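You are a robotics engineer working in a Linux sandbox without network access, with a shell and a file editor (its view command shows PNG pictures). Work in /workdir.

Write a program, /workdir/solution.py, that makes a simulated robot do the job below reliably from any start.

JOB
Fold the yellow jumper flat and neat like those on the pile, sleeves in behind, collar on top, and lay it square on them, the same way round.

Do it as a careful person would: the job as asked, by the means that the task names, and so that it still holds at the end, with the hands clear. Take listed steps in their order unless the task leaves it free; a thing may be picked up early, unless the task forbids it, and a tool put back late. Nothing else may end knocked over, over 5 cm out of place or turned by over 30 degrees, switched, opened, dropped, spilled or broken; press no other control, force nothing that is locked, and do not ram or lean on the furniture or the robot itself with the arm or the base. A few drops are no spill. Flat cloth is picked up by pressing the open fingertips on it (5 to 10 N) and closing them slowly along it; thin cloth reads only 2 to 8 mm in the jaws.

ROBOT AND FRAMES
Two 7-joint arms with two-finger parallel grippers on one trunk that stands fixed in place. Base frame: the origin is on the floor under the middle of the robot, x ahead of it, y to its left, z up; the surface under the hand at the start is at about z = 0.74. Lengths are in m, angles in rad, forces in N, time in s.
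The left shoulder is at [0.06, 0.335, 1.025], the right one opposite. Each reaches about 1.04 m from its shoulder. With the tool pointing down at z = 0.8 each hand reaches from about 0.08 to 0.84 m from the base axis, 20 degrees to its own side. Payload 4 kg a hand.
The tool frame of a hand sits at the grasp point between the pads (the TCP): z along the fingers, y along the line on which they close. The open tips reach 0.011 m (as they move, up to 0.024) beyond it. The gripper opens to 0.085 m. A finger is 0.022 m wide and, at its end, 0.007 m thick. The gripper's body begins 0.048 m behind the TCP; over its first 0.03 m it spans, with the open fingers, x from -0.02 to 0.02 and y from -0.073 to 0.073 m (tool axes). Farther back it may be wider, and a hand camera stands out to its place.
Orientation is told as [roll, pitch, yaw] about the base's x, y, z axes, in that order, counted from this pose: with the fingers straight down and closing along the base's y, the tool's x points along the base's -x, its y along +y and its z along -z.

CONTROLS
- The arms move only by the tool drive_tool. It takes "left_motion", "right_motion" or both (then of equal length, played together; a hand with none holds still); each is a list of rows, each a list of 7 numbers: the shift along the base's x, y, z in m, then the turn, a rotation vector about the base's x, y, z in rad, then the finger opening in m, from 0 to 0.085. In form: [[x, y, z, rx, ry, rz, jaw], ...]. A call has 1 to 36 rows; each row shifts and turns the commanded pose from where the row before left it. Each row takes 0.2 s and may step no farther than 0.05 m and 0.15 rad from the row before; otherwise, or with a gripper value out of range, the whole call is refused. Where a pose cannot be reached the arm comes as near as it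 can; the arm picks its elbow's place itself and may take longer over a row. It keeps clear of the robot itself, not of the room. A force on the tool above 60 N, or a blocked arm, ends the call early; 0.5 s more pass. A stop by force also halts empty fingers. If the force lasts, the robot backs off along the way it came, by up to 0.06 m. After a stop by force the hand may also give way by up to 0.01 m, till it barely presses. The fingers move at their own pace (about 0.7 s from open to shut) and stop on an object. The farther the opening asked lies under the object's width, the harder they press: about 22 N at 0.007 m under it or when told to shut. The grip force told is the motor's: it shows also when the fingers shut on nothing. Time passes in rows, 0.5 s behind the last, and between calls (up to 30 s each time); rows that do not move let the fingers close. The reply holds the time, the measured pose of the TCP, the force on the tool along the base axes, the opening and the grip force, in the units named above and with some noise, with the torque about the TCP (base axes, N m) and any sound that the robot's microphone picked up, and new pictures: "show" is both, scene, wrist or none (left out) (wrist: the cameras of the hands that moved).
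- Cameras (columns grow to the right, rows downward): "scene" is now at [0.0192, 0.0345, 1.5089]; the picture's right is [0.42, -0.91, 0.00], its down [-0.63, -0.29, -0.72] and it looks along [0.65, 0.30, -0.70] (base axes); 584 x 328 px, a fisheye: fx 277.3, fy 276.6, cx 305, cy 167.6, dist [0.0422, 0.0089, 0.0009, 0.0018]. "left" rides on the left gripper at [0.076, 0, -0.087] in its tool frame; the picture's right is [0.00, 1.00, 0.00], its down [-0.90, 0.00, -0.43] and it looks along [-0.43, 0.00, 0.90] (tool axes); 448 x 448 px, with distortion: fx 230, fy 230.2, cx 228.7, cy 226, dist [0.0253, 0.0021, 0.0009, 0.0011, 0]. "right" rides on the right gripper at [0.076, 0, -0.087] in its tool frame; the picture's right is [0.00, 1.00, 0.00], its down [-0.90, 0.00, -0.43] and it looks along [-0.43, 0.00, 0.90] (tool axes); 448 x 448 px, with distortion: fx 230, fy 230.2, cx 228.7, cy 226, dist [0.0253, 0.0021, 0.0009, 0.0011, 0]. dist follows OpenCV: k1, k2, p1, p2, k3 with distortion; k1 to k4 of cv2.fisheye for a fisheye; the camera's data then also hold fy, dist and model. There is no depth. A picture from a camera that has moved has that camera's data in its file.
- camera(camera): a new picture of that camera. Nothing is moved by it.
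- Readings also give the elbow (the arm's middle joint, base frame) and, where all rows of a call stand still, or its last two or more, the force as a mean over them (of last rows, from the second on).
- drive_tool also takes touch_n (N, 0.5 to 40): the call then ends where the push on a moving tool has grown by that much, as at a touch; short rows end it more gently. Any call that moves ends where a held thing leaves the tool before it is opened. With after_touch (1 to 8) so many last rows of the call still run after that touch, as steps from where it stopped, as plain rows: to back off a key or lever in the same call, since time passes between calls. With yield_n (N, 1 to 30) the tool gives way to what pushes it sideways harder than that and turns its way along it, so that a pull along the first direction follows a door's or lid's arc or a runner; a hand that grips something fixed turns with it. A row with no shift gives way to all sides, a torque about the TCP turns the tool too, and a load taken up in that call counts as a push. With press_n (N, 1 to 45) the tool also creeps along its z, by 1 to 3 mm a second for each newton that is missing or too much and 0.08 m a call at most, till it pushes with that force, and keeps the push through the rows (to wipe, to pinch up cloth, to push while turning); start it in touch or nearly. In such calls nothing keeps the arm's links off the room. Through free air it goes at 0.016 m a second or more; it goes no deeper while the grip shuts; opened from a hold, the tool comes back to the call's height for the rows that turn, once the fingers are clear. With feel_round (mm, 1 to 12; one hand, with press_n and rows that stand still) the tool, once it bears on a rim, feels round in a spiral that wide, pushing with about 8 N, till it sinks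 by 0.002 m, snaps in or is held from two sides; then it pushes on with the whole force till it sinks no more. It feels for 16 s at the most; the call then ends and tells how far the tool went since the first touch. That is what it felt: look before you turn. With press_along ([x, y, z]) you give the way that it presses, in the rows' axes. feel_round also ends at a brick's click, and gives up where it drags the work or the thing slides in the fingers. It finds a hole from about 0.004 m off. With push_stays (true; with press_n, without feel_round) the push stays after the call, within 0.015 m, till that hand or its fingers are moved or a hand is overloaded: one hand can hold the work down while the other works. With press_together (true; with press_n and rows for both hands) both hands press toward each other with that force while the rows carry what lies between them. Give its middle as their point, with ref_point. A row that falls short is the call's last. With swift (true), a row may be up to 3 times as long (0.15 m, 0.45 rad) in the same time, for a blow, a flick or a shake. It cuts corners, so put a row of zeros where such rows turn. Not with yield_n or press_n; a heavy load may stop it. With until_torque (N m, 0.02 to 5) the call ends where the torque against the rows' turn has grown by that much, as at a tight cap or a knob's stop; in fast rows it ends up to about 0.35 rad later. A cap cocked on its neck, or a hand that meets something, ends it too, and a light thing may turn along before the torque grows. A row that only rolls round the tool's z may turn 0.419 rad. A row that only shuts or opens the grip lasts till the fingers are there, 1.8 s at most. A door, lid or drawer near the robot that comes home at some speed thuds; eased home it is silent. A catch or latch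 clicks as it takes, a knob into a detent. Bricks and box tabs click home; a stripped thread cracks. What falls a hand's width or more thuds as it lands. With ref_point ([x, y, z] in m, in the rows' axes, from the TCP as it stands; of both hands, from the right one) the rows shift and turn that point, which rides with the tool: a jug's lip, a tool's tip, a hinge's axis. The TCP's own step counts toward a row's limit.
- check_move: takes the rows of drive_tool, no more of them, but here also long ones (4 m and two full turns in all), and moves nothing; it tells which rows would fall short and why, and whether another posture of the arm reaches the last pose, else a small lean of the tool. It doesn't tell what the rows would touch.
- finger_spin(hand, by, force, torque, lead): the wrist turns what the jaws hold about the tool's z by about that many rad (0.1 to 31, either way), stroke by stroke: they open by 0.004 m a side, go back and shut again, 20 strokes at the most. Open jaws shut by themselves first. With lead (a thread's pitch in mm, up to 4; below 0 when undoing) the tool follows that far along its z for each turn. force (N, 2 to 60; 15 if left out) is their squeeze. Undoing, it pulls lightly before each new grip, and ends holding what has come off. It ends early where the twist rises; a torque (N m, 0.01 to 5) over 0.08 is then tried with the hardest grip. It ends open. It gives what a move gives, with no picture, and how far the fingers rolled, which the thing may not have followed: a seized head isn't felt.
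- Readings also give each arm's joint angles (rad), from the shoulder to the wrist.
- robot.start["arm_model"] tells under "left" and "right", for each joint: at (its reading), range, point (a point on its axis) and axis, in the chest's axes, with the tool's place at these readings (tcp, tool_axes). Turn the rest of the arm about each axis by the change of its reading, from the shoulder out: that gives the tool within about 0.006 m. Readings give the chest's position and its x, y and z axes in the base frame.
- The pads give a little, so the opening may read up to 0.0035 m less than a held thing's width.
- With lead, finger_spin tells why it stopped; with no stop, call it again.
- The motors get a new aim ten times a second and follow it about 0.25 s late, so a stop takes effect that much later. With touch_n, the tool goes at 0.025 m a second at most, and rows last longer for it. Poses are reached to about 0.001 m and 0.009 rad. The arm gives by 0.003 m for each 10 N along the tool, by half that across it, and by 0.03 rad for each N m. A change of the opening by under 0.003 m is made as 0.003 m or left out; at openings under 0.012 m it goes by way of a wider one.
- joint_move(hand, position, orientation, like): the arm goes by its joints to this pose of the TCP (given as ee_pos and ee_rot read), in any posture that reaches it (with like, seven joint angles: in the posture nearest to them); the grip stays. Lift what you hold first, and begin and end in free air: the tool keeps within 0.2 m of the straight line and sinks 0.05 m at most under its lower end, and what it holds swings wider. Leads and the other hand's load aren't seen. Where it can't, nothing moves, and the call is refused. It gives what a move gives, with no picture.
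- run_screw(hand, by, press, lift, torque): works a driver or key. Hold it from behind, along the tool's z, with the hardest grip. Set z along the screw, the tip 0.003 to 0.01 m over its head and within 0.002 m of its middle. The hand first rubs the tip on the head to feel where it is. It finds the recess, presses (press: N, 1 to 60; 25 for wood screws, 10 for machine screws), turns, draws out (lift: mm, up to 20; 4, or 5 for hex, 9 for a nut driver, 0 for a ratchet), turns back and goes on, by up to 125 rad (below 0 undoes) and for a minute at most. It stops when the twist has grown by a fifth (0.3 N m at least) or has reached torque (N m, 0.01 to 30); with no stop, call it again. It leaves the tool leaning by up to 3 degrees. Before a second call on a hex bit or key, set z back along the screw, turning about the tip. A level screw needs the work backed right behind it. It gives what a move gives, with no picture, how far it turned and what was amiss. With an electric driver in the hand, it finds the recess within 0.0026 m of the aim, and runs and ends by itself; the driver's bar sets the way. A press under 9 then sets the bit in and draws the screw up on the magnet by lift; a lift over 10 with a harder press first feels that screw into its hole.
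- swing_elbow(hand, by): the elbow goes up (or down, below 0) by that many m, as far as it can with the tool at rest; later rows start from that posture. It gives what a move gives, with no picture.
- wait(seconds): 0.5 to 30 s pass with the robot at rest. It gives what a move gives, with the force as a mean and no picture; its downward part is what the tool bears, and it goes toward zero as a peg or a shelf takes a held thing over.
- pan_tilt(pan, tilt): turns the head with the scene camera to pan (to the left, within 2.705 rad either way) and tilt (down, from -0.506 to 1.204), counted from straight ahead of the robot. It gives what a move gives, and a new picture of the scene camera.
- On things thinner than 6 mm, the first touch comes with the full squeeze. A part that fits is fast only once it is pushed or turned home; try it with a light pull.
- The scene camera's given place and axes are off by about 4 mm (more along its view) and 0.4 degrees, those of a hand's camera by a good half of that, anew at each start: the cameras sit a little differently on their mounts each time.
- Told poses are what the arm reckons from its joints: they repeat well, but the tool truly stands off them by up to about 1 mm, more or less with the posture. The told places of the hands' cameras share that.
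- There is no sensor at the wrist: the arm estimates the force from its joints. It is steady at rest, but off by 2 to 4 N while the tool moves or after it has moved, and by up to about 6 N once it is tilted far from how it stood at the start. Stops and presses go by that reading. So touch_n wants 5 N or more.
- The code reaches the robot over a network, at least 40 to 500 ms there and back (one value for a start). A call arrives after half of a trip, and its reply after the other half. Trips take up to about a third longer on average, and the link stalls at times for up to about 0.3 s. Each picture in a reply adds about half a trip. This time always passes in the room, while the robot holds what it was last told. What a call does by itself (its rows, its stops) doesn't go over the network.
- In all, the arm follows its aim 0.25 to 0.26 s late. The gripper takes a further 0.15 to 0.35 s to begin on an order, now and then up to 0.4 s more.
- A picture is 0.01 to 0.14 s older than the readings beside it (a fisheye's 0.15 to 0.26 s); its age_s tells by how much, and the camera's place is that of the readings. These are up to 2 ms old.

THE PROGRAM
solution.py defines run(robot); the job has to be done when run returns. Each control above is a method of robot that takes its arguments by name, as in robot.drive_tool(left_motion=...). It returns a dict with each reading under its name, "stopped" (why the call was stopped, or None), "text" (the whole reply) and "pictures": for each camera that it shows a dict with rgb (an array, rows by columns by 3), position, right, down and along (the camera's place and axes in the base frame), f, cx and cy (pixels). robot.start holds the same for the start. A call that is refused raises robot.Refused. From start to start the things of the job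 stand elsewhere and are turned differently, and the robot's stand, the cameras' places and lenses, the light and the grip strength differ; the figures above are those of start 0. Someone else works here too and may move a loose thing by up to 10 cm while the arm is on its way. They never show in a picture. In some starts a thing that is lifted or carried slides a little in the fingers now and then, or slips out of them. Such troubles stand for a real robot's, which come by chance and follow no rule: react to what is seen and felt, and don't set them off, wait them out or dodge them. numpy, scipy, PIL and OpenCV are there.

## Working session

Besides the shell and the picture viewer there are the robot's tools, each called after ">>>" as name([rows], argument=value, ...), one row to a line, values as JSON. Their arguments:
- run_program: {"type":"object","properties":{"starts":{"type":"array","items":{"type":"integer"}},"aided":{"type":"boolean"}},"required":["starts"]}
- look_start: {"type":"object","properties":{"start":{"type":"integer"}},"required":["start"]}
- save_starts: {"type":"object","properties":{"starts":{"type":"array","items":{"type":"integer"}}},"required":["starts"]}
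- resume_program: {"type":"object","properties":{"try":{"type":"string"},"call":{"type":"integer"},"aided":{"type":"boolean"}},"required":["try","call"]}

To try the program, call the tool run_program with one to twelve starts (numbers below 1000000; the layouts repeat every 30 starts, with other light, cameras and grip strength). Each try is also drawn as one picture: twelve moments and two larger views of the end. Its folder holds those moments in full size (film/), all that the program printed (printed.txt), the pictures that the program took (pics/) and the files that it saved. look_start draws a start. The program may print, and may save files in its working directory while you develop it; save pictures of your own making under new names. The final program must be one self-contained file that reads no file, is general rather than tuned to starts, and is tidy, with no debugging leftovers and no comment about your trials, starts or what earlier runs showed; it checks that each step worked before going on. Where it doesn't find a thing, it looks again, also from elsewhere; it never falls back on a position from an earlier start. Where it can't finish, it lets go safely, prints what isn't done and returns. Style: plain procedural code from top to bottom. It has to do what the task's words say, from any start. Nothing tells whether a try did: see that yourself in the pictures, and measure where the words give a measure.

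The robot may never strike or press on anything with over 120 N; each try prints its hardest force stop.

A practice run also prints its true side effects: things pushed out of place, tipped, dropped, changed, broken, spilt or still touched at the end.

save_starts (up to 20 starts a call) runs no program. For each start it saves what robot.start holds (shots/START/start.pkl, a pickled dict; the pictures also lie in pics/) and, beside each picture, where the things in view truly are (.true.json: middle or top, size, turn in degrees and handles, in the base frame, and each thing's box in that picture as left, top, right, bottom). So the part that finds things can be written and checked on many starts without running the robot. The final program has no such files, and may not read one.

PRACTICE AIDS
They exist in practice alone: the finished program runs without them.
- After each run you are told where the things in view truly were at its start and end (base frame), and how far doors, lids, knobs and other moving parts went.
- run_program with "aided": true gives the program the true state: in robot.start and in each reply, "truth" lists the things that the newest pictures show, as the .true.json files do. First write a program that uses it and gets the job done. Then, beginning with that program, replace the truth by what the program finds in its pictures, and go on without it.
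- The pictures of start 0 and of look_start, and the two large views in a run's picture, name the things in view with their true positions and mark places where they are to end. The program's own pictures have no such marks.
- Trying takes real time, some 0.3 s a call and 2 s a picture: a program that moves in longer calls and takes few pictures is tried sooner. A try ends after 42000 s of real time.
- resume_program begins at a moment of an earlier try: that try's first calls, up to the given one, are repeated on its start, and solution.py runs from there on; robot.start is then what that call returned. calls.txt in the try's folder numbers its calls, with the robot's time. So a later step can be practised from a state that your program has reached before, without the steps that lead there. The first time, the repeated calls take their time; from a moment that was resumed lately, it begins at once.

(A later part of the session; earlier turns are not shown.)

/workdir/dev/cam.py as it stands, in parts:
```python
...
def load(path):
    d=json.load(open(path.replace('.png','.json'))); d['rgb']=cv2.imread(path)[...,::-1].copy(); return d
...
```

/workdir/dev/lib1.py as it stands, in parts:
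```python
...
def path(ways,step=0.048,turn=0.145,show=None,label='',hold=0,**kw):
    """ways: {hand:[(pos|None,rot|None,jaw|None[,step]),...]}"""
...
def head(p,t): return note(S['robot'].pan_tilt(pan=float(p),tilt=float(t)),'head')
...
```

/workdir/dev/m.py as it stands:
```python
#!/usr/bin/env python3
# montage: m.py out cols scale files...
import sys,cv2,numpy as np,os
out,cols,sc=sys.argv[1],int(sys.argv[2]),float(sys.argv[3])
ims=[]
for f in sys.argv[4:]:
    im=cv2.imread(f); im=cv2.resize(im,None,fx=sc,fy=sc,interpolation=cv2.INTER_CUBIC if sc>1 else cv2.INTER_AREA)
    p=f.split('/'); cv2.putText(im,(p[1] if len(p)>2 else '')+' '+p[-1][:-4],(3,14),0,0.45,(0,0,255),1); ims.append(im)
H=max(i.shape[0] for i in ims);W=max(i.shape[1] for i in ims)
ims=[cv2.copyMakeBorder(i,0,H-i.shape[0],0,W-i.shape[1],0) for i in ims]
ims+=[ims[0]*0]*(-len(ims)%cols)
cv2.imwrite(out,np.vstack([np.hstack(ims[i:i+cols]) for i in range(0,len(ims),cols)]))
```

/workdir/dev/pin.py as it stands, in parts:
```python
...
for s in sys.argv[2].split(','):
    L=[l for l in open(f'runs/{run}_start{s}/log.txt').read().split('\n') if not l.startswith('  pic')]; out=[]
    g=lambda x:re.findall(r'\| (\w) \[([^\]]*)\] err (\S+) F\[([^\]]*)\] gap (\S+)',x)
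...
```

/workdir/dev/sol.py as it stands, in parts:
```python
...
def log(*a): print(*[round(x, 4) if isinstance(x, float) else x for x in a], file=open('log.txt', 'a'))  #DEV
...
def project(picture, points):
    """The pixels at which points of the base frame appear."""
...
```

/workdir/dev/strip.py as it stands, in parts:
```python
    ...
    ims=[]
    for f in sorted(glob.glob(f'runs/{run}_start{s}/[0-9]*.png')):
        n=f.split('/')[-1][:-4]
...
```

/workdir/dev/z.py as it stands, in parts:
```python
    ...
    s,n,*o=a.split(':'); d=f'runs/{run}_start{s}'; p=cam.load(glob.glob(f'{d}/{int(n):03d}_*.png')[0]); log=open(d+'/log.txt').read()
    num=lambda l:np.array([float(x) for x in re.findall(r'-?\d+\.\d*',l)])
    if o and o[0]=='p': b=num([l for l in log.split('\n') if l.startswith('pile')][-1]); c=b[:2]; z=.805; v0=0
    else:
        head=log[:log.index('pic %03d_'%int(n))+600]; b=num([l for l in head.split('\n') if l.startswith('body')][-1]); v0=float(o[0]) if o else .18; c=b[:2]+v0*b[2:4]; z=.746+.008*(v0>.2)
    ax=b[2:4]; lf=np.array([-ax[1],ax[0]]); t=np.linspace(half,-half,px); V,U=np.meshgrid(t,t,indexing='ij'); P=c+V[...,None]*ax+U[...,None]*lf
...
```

View /workdir/dev/o.png

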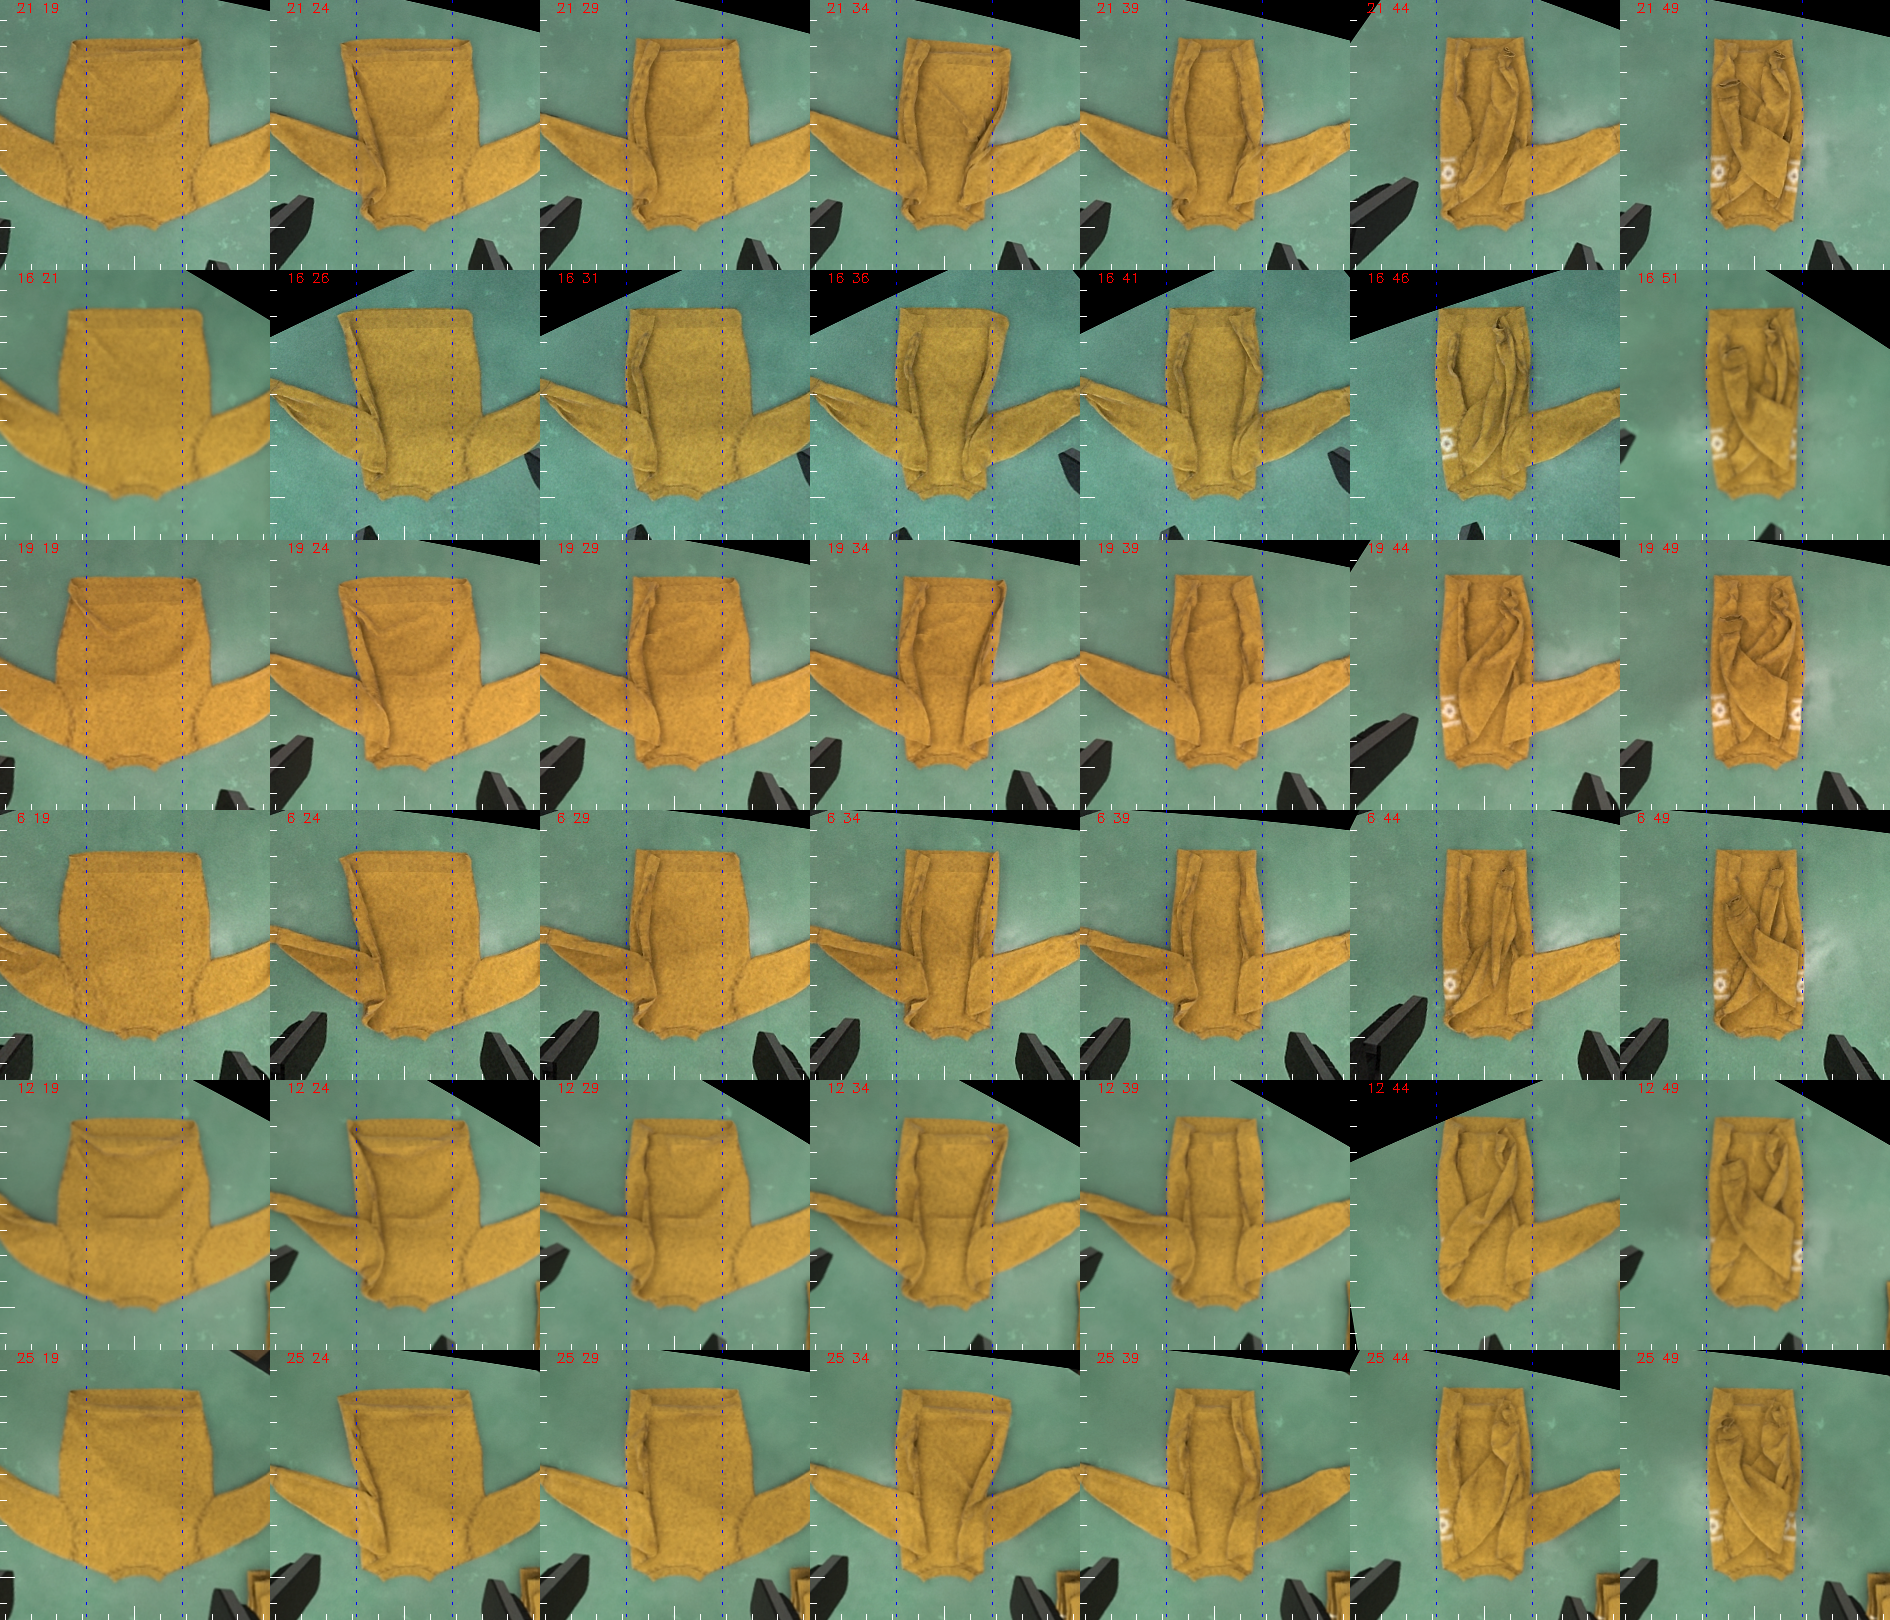

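View /workdir/dev/a.png

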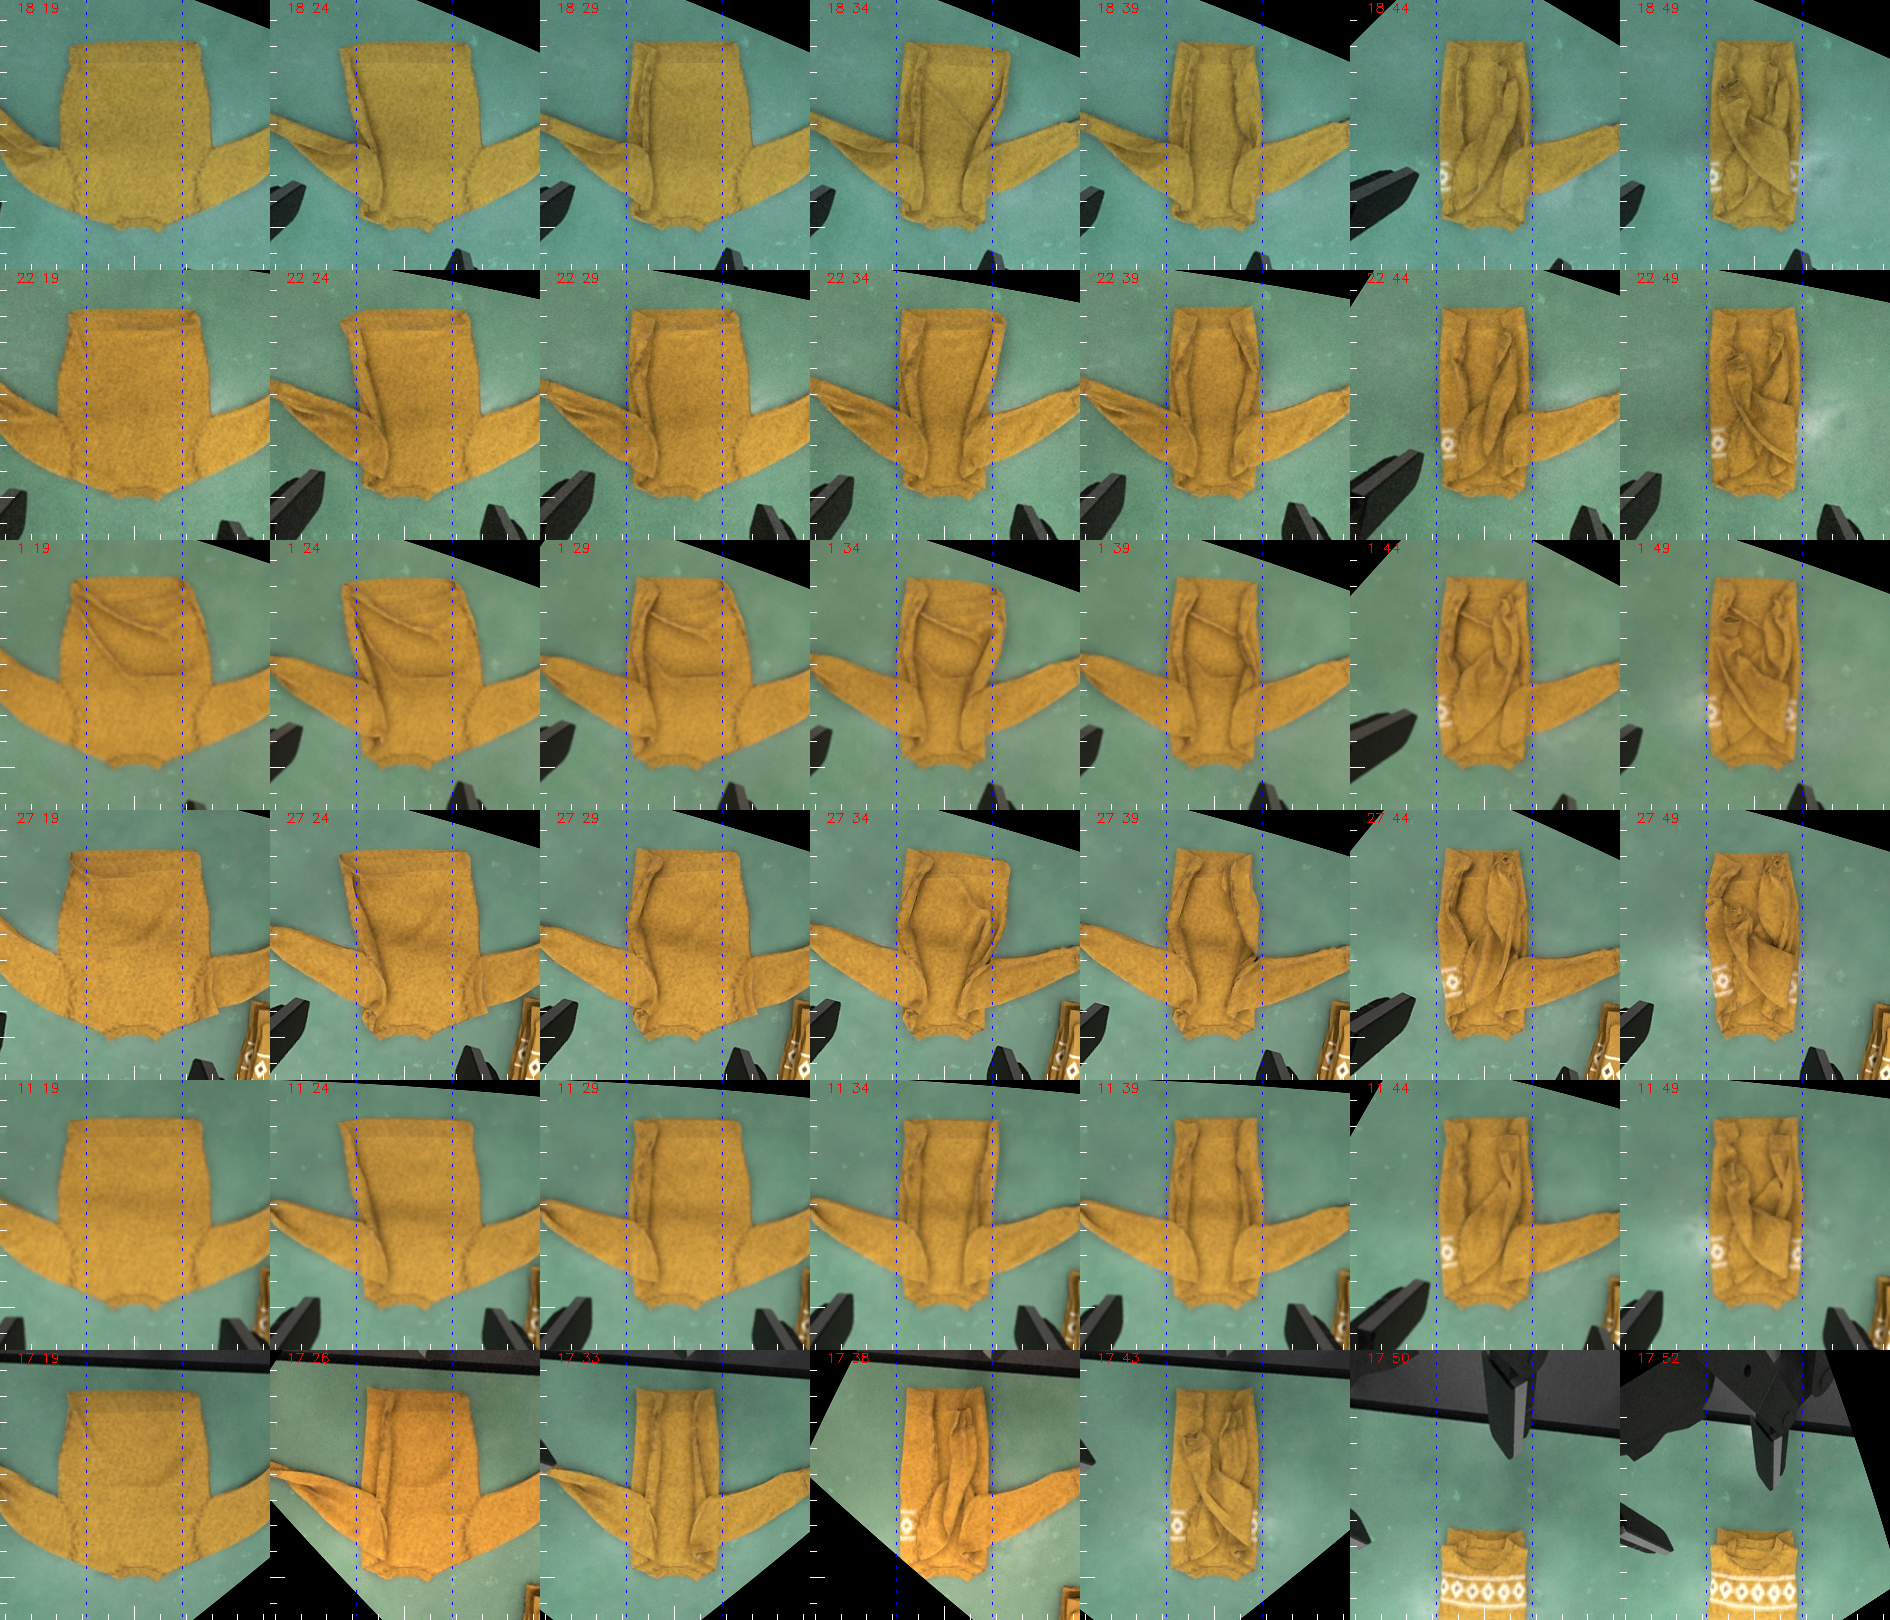

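```bash
cd /workdir; for s in 21 16 19 6 12 25 18 22 1 17 27 11; do echo "== $s"; grep -E "^(top|GRIP|SETBACK|packet|pile)" runs/011_start$s/log.txt | awk '/^top/{f=1} f' | cut -c1-170; done; cat > dev/pk.py <<'EOF'
#!/usr/bin/env python3
# pk.py out run cols half px start:n[:p] : top views around the packet (from the cloth mask) or the pile
import sys,glob,re,cv2,numpy as np; sys.path.insert(0,'/workdir/dev'); import cam
out,run,cols,half,px=sys.argv[1],sys.argv[2],int(sys.argv[3]),float(sys.argv[4]),int(sys.argv[5]); ims=[]
num=lambda l:np.array([float(x) for x in re.findall(r'-?\d+\.\d*',l)])
for a in sys.argv[6:]:
    s,n,*o=a.split(':'); d=f'runs/{run}_start{s}'; log=open(d+'/log.txt').read()
    if n=='': ims.append(np.zeros((px,px,3),np.uint8)); continue
    n=int(n) if int(n)>0 else int(sorted(glob.glob(d+'/[0-9]*.png'))[-1].split('/')[-1][:3])
    p=cam.load(glob.glob(f'{d}/{n:03d}_*.png')[0]); head=log[:log.index('pic %03d_'%n)+600]
    if o and o[0] in 'pP': b=num([l for l in head.split('\n') if l.startswith('pile')][-1]); c=b[:2]; z=.803 if o[0]=='p' else .791
    else:
        b=num([l for l in head.split('\n') if l.startswith('body')][-1]); P=np.argwhere(np.load(f'{d}/{n:03d}_cloth.npz')['mask'])*.002+[.1,-.9]; c=P.mean(0); z=.752
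    ax=b[2:4]; lf=np.array([-ax[1],ax[0]]); t=np.linspace(half,-half,px); V,U=np.meshgrid(t,t,indexing='ij'); P=c+V[...,None]*ax+U[...,None]*lf
    uv=cam.project(p,np.dstack([P,V*0+z])).astype(np.float32); im=cv2.remap(p['rgb'],uv[...,0],uv[...,1],cv2.INTER_CUBIC)[...,::-1].copy()
    im=cv2.convertScaleAbs(im,alpha=140/max(np.median(im[...,1]),60)); k=lambda x:int((half-x)/2/half*(px-1))
    for x in (-.092,.092):
        for y in range(0,px,12): cv2.line(im,(k(x),y),(k(x),y+2),(255,0,0),1); cv2.line(im,(y,k(x)),(y+2,k(x)),(255,0,0),1)
    cv2.putText(im,f'{s} {n}',(4,12),0,.45,(0,0,255),1); ims.append(im)
ims+=[ims[0]*0]*(-len(ims)%cols); cv2.imwrite(out,np.vstack([np.hstack(ims[i:i+cols]) for i in range(0,len(ims),cols)]))
EOF
python3 dev/pk.py dev/o.png 011 6 0.15 315 21:64 21:0:p 16:60 16:0:p 6:73 6:0:p 12:58 12:0:p 25:70 25:0:p 18:58 18:0:p 22:58 22:0:p 17:52 17:0:p 27:58 27:0:p 16:61:P 12:59:P 17:53:P
```

```text
== 21
top 0.181 hem 0.183 [np.float64(0.08), np.float64(0.076)] draw 0.18
GRIP l 0.0 lean 0.36 yaw off 0.00 r 2.7 lean 0.36 yaw off 0.00
SETBACK a pinch took no cloth
top 0.182 hem 0.182 [np.float64(0.079), np.float64(0.079)] draw 0.18
GRIP l 1.5 lean 0.33 yaw off 0.00 r 3.0 lean 0.33 yaw off 0.00
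pile (array([ 0.439, -0.403]), array([ 0.992, -0.127]))
packet (array([0.551, 0.118]), array([ 0.986, -0.164])) [0.189 0.176] fill 0.8932
GRIP l 4.2 lean 0.36 yaw off 0.00 r 4.9 lean 0.36 yaw off 0.00
== 16
top 0.183 hem 0.185 [np.float64(0.091), np.float64(0.079)] draw 0.18
GRIP l 1.5 lean 0.36 yaw off 0.00 r 1.5 lean 0.36 yaw off 0.00
pile (array([ 0.505, -0.404]), array([0.998, 0.061]))
packet (array([ 0.588, -0.01 ]), array([0.998, 0.062])) [0.183 0.183] fill 0.9329
GRIP l 8.1 lean 0.14 yaw off 0.00 r 5.9 lean 0.14 yaw off 0.00
== 19
top 0.183 hem 0.189 [np.float64(0.078), np.float64(0.081)] draw 0.18
GRIP l 0.0 lean 0.36 yaw off 0.00 r 0.0 lean 0.36 yaw off 0.00
SETBACK a pinch took no cloth
top 0.183 hem 0.19 [np.float64(0.08), np.float64(0.079)] draw 0.18
GRIP l 0.0 lean 0.36 yaw off 0.00 r 0.0 lean 0.36 yaw off 0.00
SETBACK a pinch took no cloth
top 0.182 hem 0.19 [np.float64(0.082), np.float64(0.079)] draw 0.18
GRIP l 0.0 lean 0.36 yaw off 0.00 r 1.6 lean 0.36 yaw off -0.00
SETBACK a pinch took no cloth
SETBACK a fold did not work
== 6
top 0.18 hem 0.179 [np.float64(0.077), np.float64(0.08700000000000001)] draw 0.18
GRIP l 3.0 lean 0.24 yaw off 0.00 r 0.0 lean 0.24 yaw off 0.00
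SETBACK a pinch took no cloth
top 0.178 hem 0.178 [np.float64(0.076), np.float64(0.08700000000000001)] draw 0.18
GRIP l 4.2 lean 0.24 yaw off -0.00 r 1.9 lean 0.24 yaw off 0.00
pile (array([ 0.47, -0.34]), array([ 0.92 , -0.392]))
packet (array([0.526, 0.147]), array([ 0.913, -0.408])) [0.19  0.181] fill 0.9297
GRIP l 3.4 lean 0.24 yaw off 0.00 r 3.4 lean 0.24 yaw off 0.00
== 12
top 0.182 hem 0.188 [np.float64(0.081), np.float64(0.079)] draw 0.18
GRIP l 2.9 lean 0.36 yaw off 0.00 r 2.9 lean 0.36 yaw off 0.00
pile (array([ 0.462, -0.298]), array([0.995, 0.102]))
packet (array([0.582, 0.061]), array([0.997, 0.083])) [0.19  0.178] fill 0.9248
GRIP l 6.5 lean 0.14 yaw off 0.00 r 7.9 lean 0.14 yaw off 0.00
== 25
top 0.184 hem 0.185 [np.float64(0.085), np.float64(0.077)] draw 0.18
GRIP l 0.0 lean 0.24 yaw off 0.00 r 3.1 lean 0.24 yaw off 0.00
SETBACK a pinch took no cloth
top 0.179 hem 0.183 [np.float64(0.085), np.float64(0.078)] draw 0.18
GRIP l 2.0 lean 0.24 yaw off 0.00 r 0.0 lean 0.24 yaw off 0.00
SETBACK a pinch took no cloth
top 0.182 hem 0.181 [np.float64(0.08600000000000001), np.float64(0.077)] draw 0.18
GRIP l 2.5 lean 0.24 yaw off 0.00 r 2.8 lean 0.24 yaw off 0.00
pile (array([ 0.537, -0.474]), array([0.859, 0.511]))
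packet (array([ 0.524, -0.103]), array([0.825, 0.566])) [0.192 0.173] fill 0.8979
GRIP l 4.5 lean 0.03 yaw off 0.00
GRIP r 5.3 lean 0.03 yaw off 0.00
== 18
top 0.179 hem 0.18 [np.float64(0.077), np.float64(0.077)] draw 0.0
GRIP l 2.0 lean 0.33 yaw off 0.00 r 1.6 lean 0.33 yaw off 0.00
pile (array([ 0.478, -0.27 ]), array([0.998, 0.055]))
packet (array([0.717, 0.169]), array([0.99 , 0.141])) [0.182 0.173] fill 0.8615
GRIP l 3.5 lean 0.36 yaw off 0.00 r 2.3 lean 0.78 yaw off -0.42
== 22
top 0.179 hem 0.185 [np.float64(0.085), np.float64(0.081)] draw 0.0
GRIP l 2.1 lean 0.36 yaw off 0.00 r 1.6 lean 0.36 yaw off -0.00
pile (array([ 0.387, -0.313]), array([0.997, 0.079]))
packet (array([0.683, 0.115]), array([ 0.99 , -0.143])) [0.184 0.177] fill 0.8932
GRIP r 4.7 lean 0.18 yaw off 0.00
GRIP l 5.2 lean 0.03 yaw off 0.00
== 1
top 0.183 hem 0.187 [np.float64(0.082), np.float64(0.082)] draw 0.18
GRIP l 0.0 lean 0.36 yaw off 0.00 r 2.5 lean 0.36 yaw off 0.00
SETBACK a pinch took no cloth
top 0.182 hem 0.183 [np.float64(0.082), np.float64(0.083)] draw 0.18
GRIP l 0.0 lean 0.36 yaw off 0.00 r 1.2 lean 0.36 yaw off 0.00
SETBACK a pinch took no cloth
top 0.183 hem 0.184 [np.float64(0.082), np.float64(0.083)] draw 0.18
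GRIP l 0.0 lean 0.36 yaw off 0.00 r 1.2 lean 0.36 yaw off 0.00
SETBACK a pinch took no cloth
SETBACK a fold did not work
== 17
top 0.184 hem 0.183 [np.float64(0.077), np.float64(0.077)] draw 0.18
GRIP l 1.6 lean 0.36 yaw off 0.00 r 2.9 lean 0.36 yaw off 0.00
pile (array([0.694, 0.311]), array([-0.997,  0.071]))
packet (array([ 0.487, -0.012]), array([-0.997, -0.077])) [0.173 0.181] fill 0.9199
GRIP l 4.8 lean 0.03 yaw off 0.00
GRIP r 4.0 lean 0.03 yaw off 0.00
== 27
top 0.181 hem 0.176 [np.float64(0.083), np.float64(0.07)] draw 0.16
GRIP l 2.0 lean 0.36 yaw off 0.00 r 3.2 lean 0.36 yaw off 0.00
pile (array([ 0.512, -0.03 ]), array([0.997, 0.081]))
packet (array([0.596, 0.317]), array([0.94, 0.34])) [0.184 0.178] fill 0.878
GRIP l 4.0 lean 0.36 yaw off 0.00 r 3.6 lean 0.87 yaw off -0.42
== 11
top 0.183 hem 0.188 [np.float64(0.082), np.float64(0.085)] draw 0.18
GRIP l 0.0 lean 0.36 yaw off 0.00 r 1.2 lean 0.36 yaw off 0.00
SETBACK a pinch took no cloth
top 0.182 hem 0.186 [np.float64(0.082), np.float64(0.08600000000000001)] draw 0.18
GRIP l 0.0 lean 0.36 yaw off 0.00 r 0.0 lean 0.36 yaw off 0.00
SETBACK a pinch took no cloth
top 0.181 hem 0.186 [np.float64(0.082), np.float64(0.08600000000000001)] draw 0.18
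GRIP l 0.0 lean 0.36 yaw off 0.00 r 0.0 lean 0.36 yaw off -0.00
SETBACK a pinch took no cloth
SETBACK a fold did not work
```

View /workdir/dev/o.png

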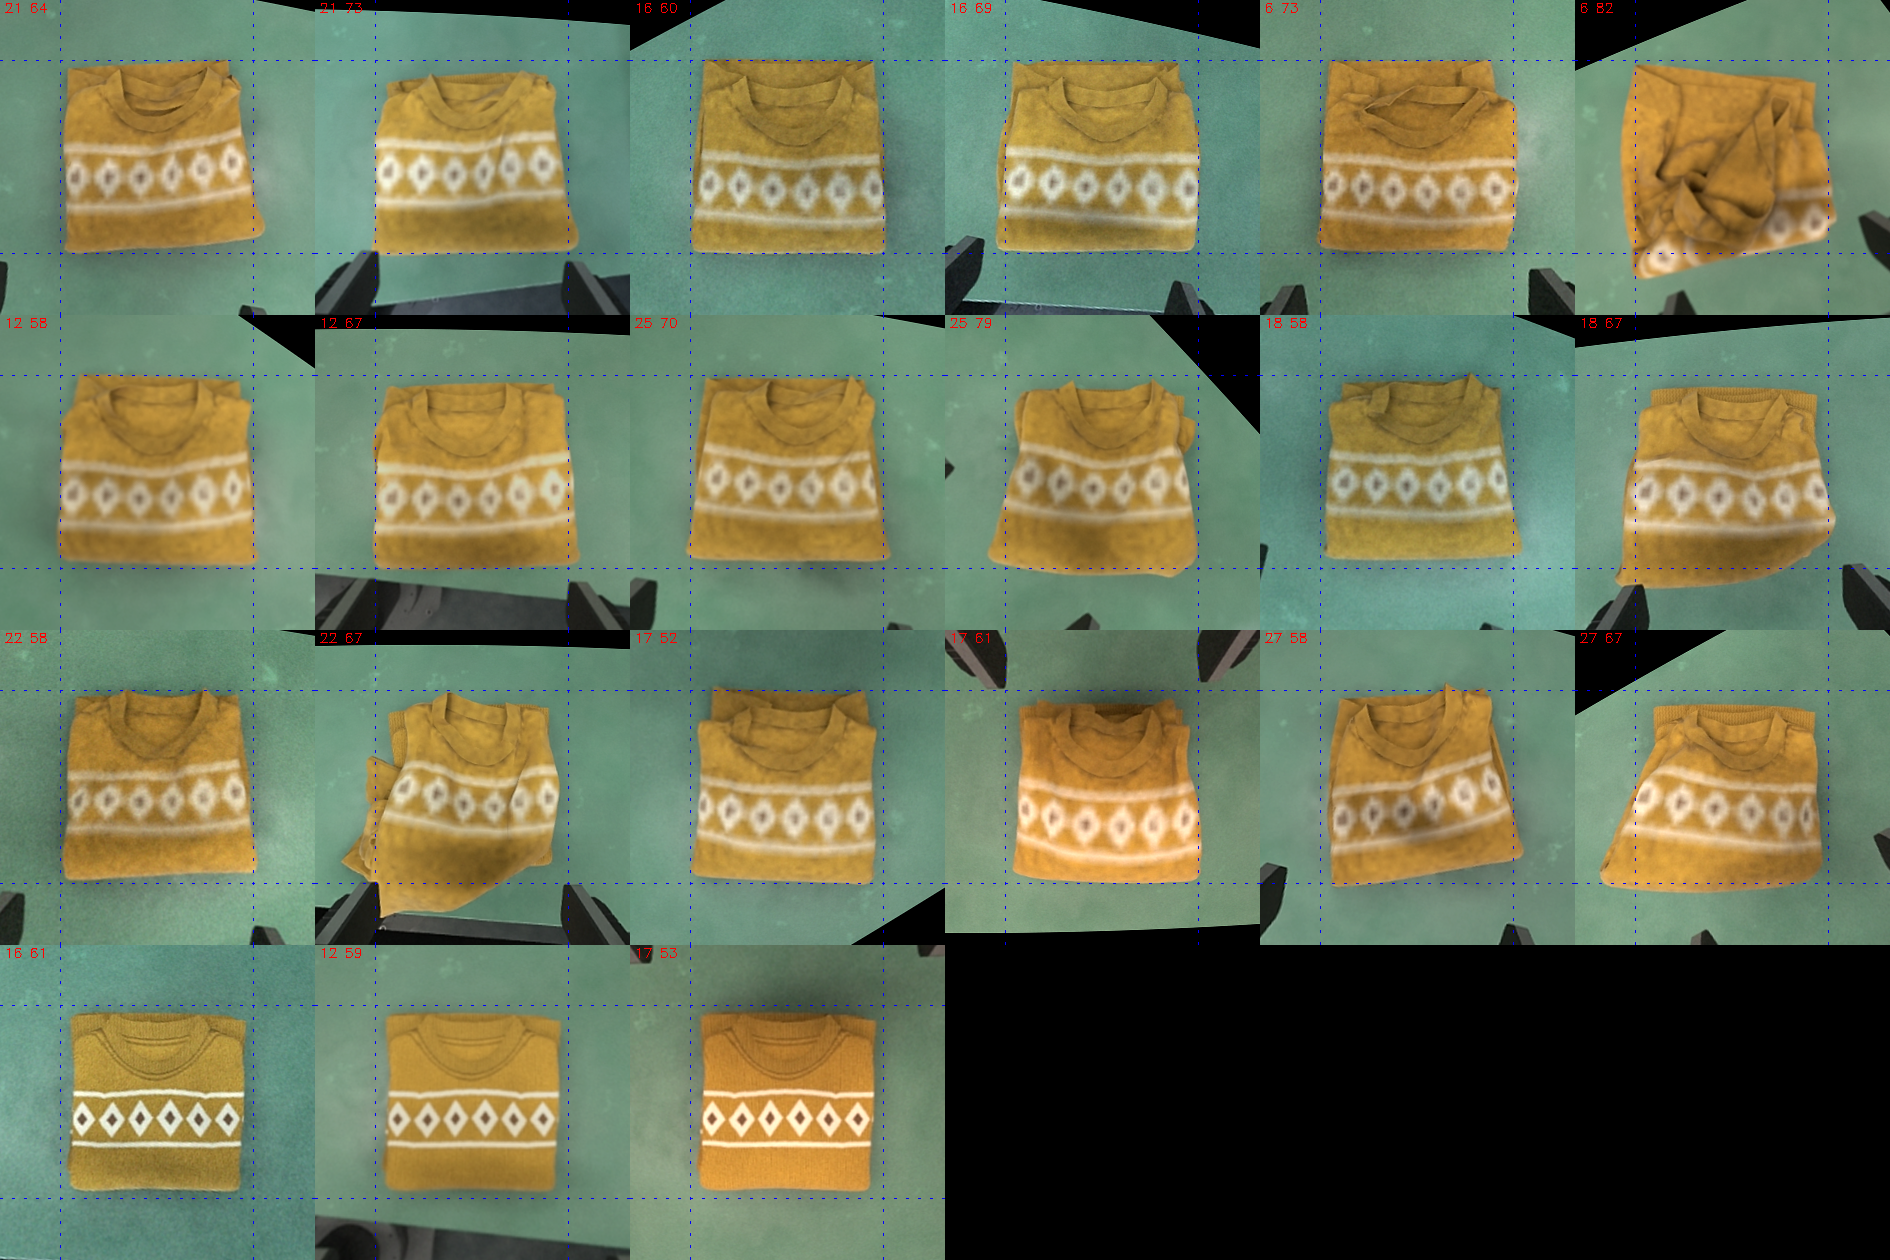

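```bash
cd /workdir; ls runs/011_start16/film; cat runs/011_start16/printed.txt; python3 - <<'EOF'
import cv2,glob
for s in (16,12,17,21):
    for f in sorted(glob.glob(f'runs/011_start{s}/film/*'))[-3:]:
        print(f,cv2.imread(f).shape)
EOF
```

```text
00_0s.png
01_26s.png
02_66s.png
03_94s.png
04_136s.png
05_191s.png
06_234s.png
07_300s.png
08_335s.png
09_360s.png
10_381s.png
11_436s.png
real 5510
runs/011_start16/film/09_360s.png (400, 640, 3)
runs/011_start16/film/10_381s.png (400, 640, 3)
runs/011_start16/film/11_436s.png (400, 640, 3)
runs/011_start12/film/09_386s.png (400, 640, 3)
runs/011_start12/film/10_397s.png (400, 640, 3)
runs/011_start12/film/11_462s.png (400, 640, 3)
runs/011_start17/film/09_280s.png (400, 640, 3)
runs/011_start17/film/10_314s.png (400, 640, 3)
runs/011_start17/film/11_343s.png (400, 640, 3)
runs/011_start21/film/09_407s.png (400, 640, 3)
runs/011_start21/film/10_418s.png (400, 640, 3)
runs/011_start21/film/11_477s.png (400, 640, 3)
```

View /workdir/runs/011_start16/film.png

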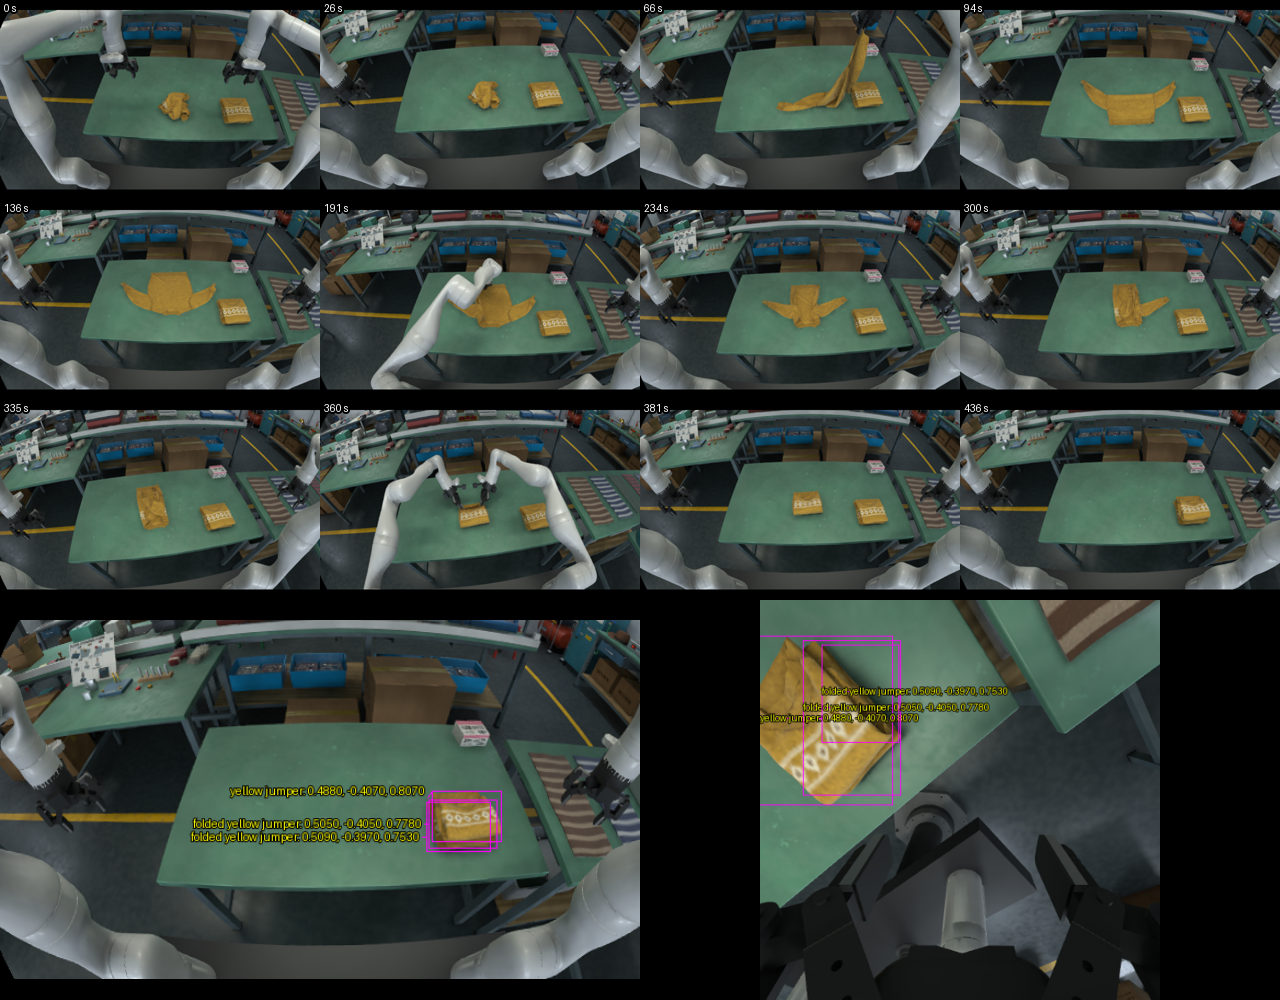

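```bash
cd /workdir; python3 dev/m.py dev/o.png 4 1.0 runs/011_start19/05[0-3]_*.png runs/011_start11/05[0-3]_*.png runs/011_start12/05[0-3]_*.png; awk '/^top/{f=1} f' runs/011_start19/log.txt | head -30 | cut -c1-260; python3 dev/z.py dev/a.png 011 4 0.11 470 21:49:0.07 19:49:0.07 6:49:0.07 22:49:0.07 1:49:0.07 27:49:0.07 18:49:0.07 17:43:0.07
```

```text
top 0.183 hem 0.189 [np.float64(0.078), np.float64(0.081)] draw 0.18
pinch t=324.1 real=3897  | l [0.477 0.204 0.811] err 0.002 F[1, 0, -1] gap 38.0/0 j[-0.6, 0.9, -1.0, 1.9, 0.5, 0.7, 1.2] | r [0.458 0.069 0.81 ] err 0.001 F[0, 0, 1] gap 37.5/0 j[0.3, 0.8, -0.6, 1.7, 0.6, 0.5, 0.2]
  pic 055_pinch_right
  pic 056_pinch_left
shift [-0.002 -0.   ] agreement 0.93358505
shift [0.002 0.004] agreement 0.91574585
pinch t=325.5 real=3920  | l [0.475 0.203 0.766] err 0.003 F[0, 1, 4] gap 38.0/0 j[-0.5, 1.0, -0.9, 1.9, 0.6, 0.6, 1.1] | r [0.462 0.074 0.767] err 0.003 F[-1, -1, 8] gap 38.0/0 j[0.3, 0.9, -0.5, 1.7, 0.6, 0.3, 0.2]
press_down t=326.3 real=3948  | l [0.476 0.203 0.766] err 0.004 F[0, 0, 6] gap 38.0/1 j[-0.5, 1.0, -0.9, 1.9, 0.6, 0.6, 1.1] | r [0.462 0.074 0.767] err 0.004 F[-2, -1, 8] gap 38.0/1 j[0.3, 0.9, -0.5, 1.7, 0.6, 0.3, 0.2]
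work_fingers t=328.4 real=4015  | l [0.493 0.2   0.768] err 0.005 F[-2, 1, 11] gap 0.0/34 j[-0.5, 1.0, -0.9, 1.8, 0.6, 0.6, 1.1] | r [0.479 0.072 0.769] err 0.005 F[-2, 1, 8] gap 0.0/35 j[0.3, 0.9, -0.6, 1.7, 0.6, 0.4, 0.2]
pinch t=329.2 real=4045  | l [0.494 0.201 0.772] err 0.002 F[0, 1, -1] gap 0.0/34 j[-0.5, 1.0, -0.9, 1.8, 0.6, 0.6, 1.1] | r [0.478 0.07  0.772] err 0.001 F[0, 0, 0] gap 0.0/35 j[0.3, 0.9, -0.6, 1.7, 0.6, 0.4, 0.3]
  pic 057_pinch_right
  pic 058_pinch_left
GRIP l 0.0 lean 0.36 yaw off 0.00 r 0.0 lean 0.36 yaw off 0.00
SETBACK a pinch took no cloth
let_go t=332.3 real=4131  | l [0.493 0.201 0.891] err 0.002 F[2, 1, -3] gap 29.9/0 j[-0.6, 0.8, -1.1, 1.8, 0.4, 0.9, 1.2]
put_down t=336.9 real=4251  | l [0.33  0.657 1.06 ] err 0.001 F[1, 0, -1] gap 85.1/0 j[-1.3, 0.3, -0.5, 1.5, 0.2, 1.4, -0.2]
let_go t=339.9 real=4311  | r [0.479 0.07  0.891] err 0.001 F[0, -1, 1] gap 29.9/0 j[0.2, 0.7, -0.8, 1.6, 0.5, 0.7, 0.3]
put_down t=344.1 real=4315  | r [ 0.332 -0.499  1.06 ] err 0.002 F[-1, 2, 0] gap 84.9/0 j[-0.8, 0.0, -0.3, 1.8, 0.0, 1.3, -0.0]
  pic 059_look_scene
look t=349.1 real=4322  | l [0.59  0.127 1.06 ] err 0.002 F[1, 0, -1] gap 85.1/0 j[-0.1, 0.6, -0.9, 1.2, 0.5, 1.4, -0.3]
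  pic 060_look_left
park t=353.3 real=4325  | l [0.331 0.658 1.061] err 0.001 F[1, 1, -1] gap 85.1/0 j[-1.3, 0.3, -0.6, 1.5, 0.2, 1.4, -0.2] | r [ 0.33  -0.502  1.061] err 0.002 F[-1, 1, 1] gap 84.9/0 j[-0.8, 0.0, -0.3, 1.8, 0.0, 1.3, 0.0]
body [0.449 0.139] [ 0.985 -0.17 ] moved [ 0.001 -0.004  0.001] 0.827
top 0.183 hem 0.19 [np.float64(0.08), np.float64(0.079)] draw 0.18
pinch t=358.6 real=4330  | l [0.471 0.203 0.811] err 0.001 F[2, 0, -1] gap 38.0/0 j[-0.6, 0.9, -1.1, 1.9, 0.7, 0.7, 1.0] | r [0.455 0.069 0.811] err 0.000 F[0, 1, 1] gap 37.5/0 j[0.2, 0.8, -0.7, 1.7, 0.6, 0.5, 0.2]
  pic 061_pinch_right
  pic 062_pinch_left
shift [-0.002 -0.   ] agreement 0.9325395
shift [0.002 0.004] agreement 0.9150965
pinch t=359.9 real=4349  | l [0.469 0.203 0.767] err 0.003 F[0, 0, 6] gap 38.0/0 j[-0.6, 1.0, -1.0, 1.9, 0.7, 0.6, 1.0] | r [0.458 0.074 0.767] err 0.003 F[-1, 0, 6] gap 38.0/0 j[0.3, 0.9, -0.6, 1.7, 0.7, 0.4, 0.1]
```

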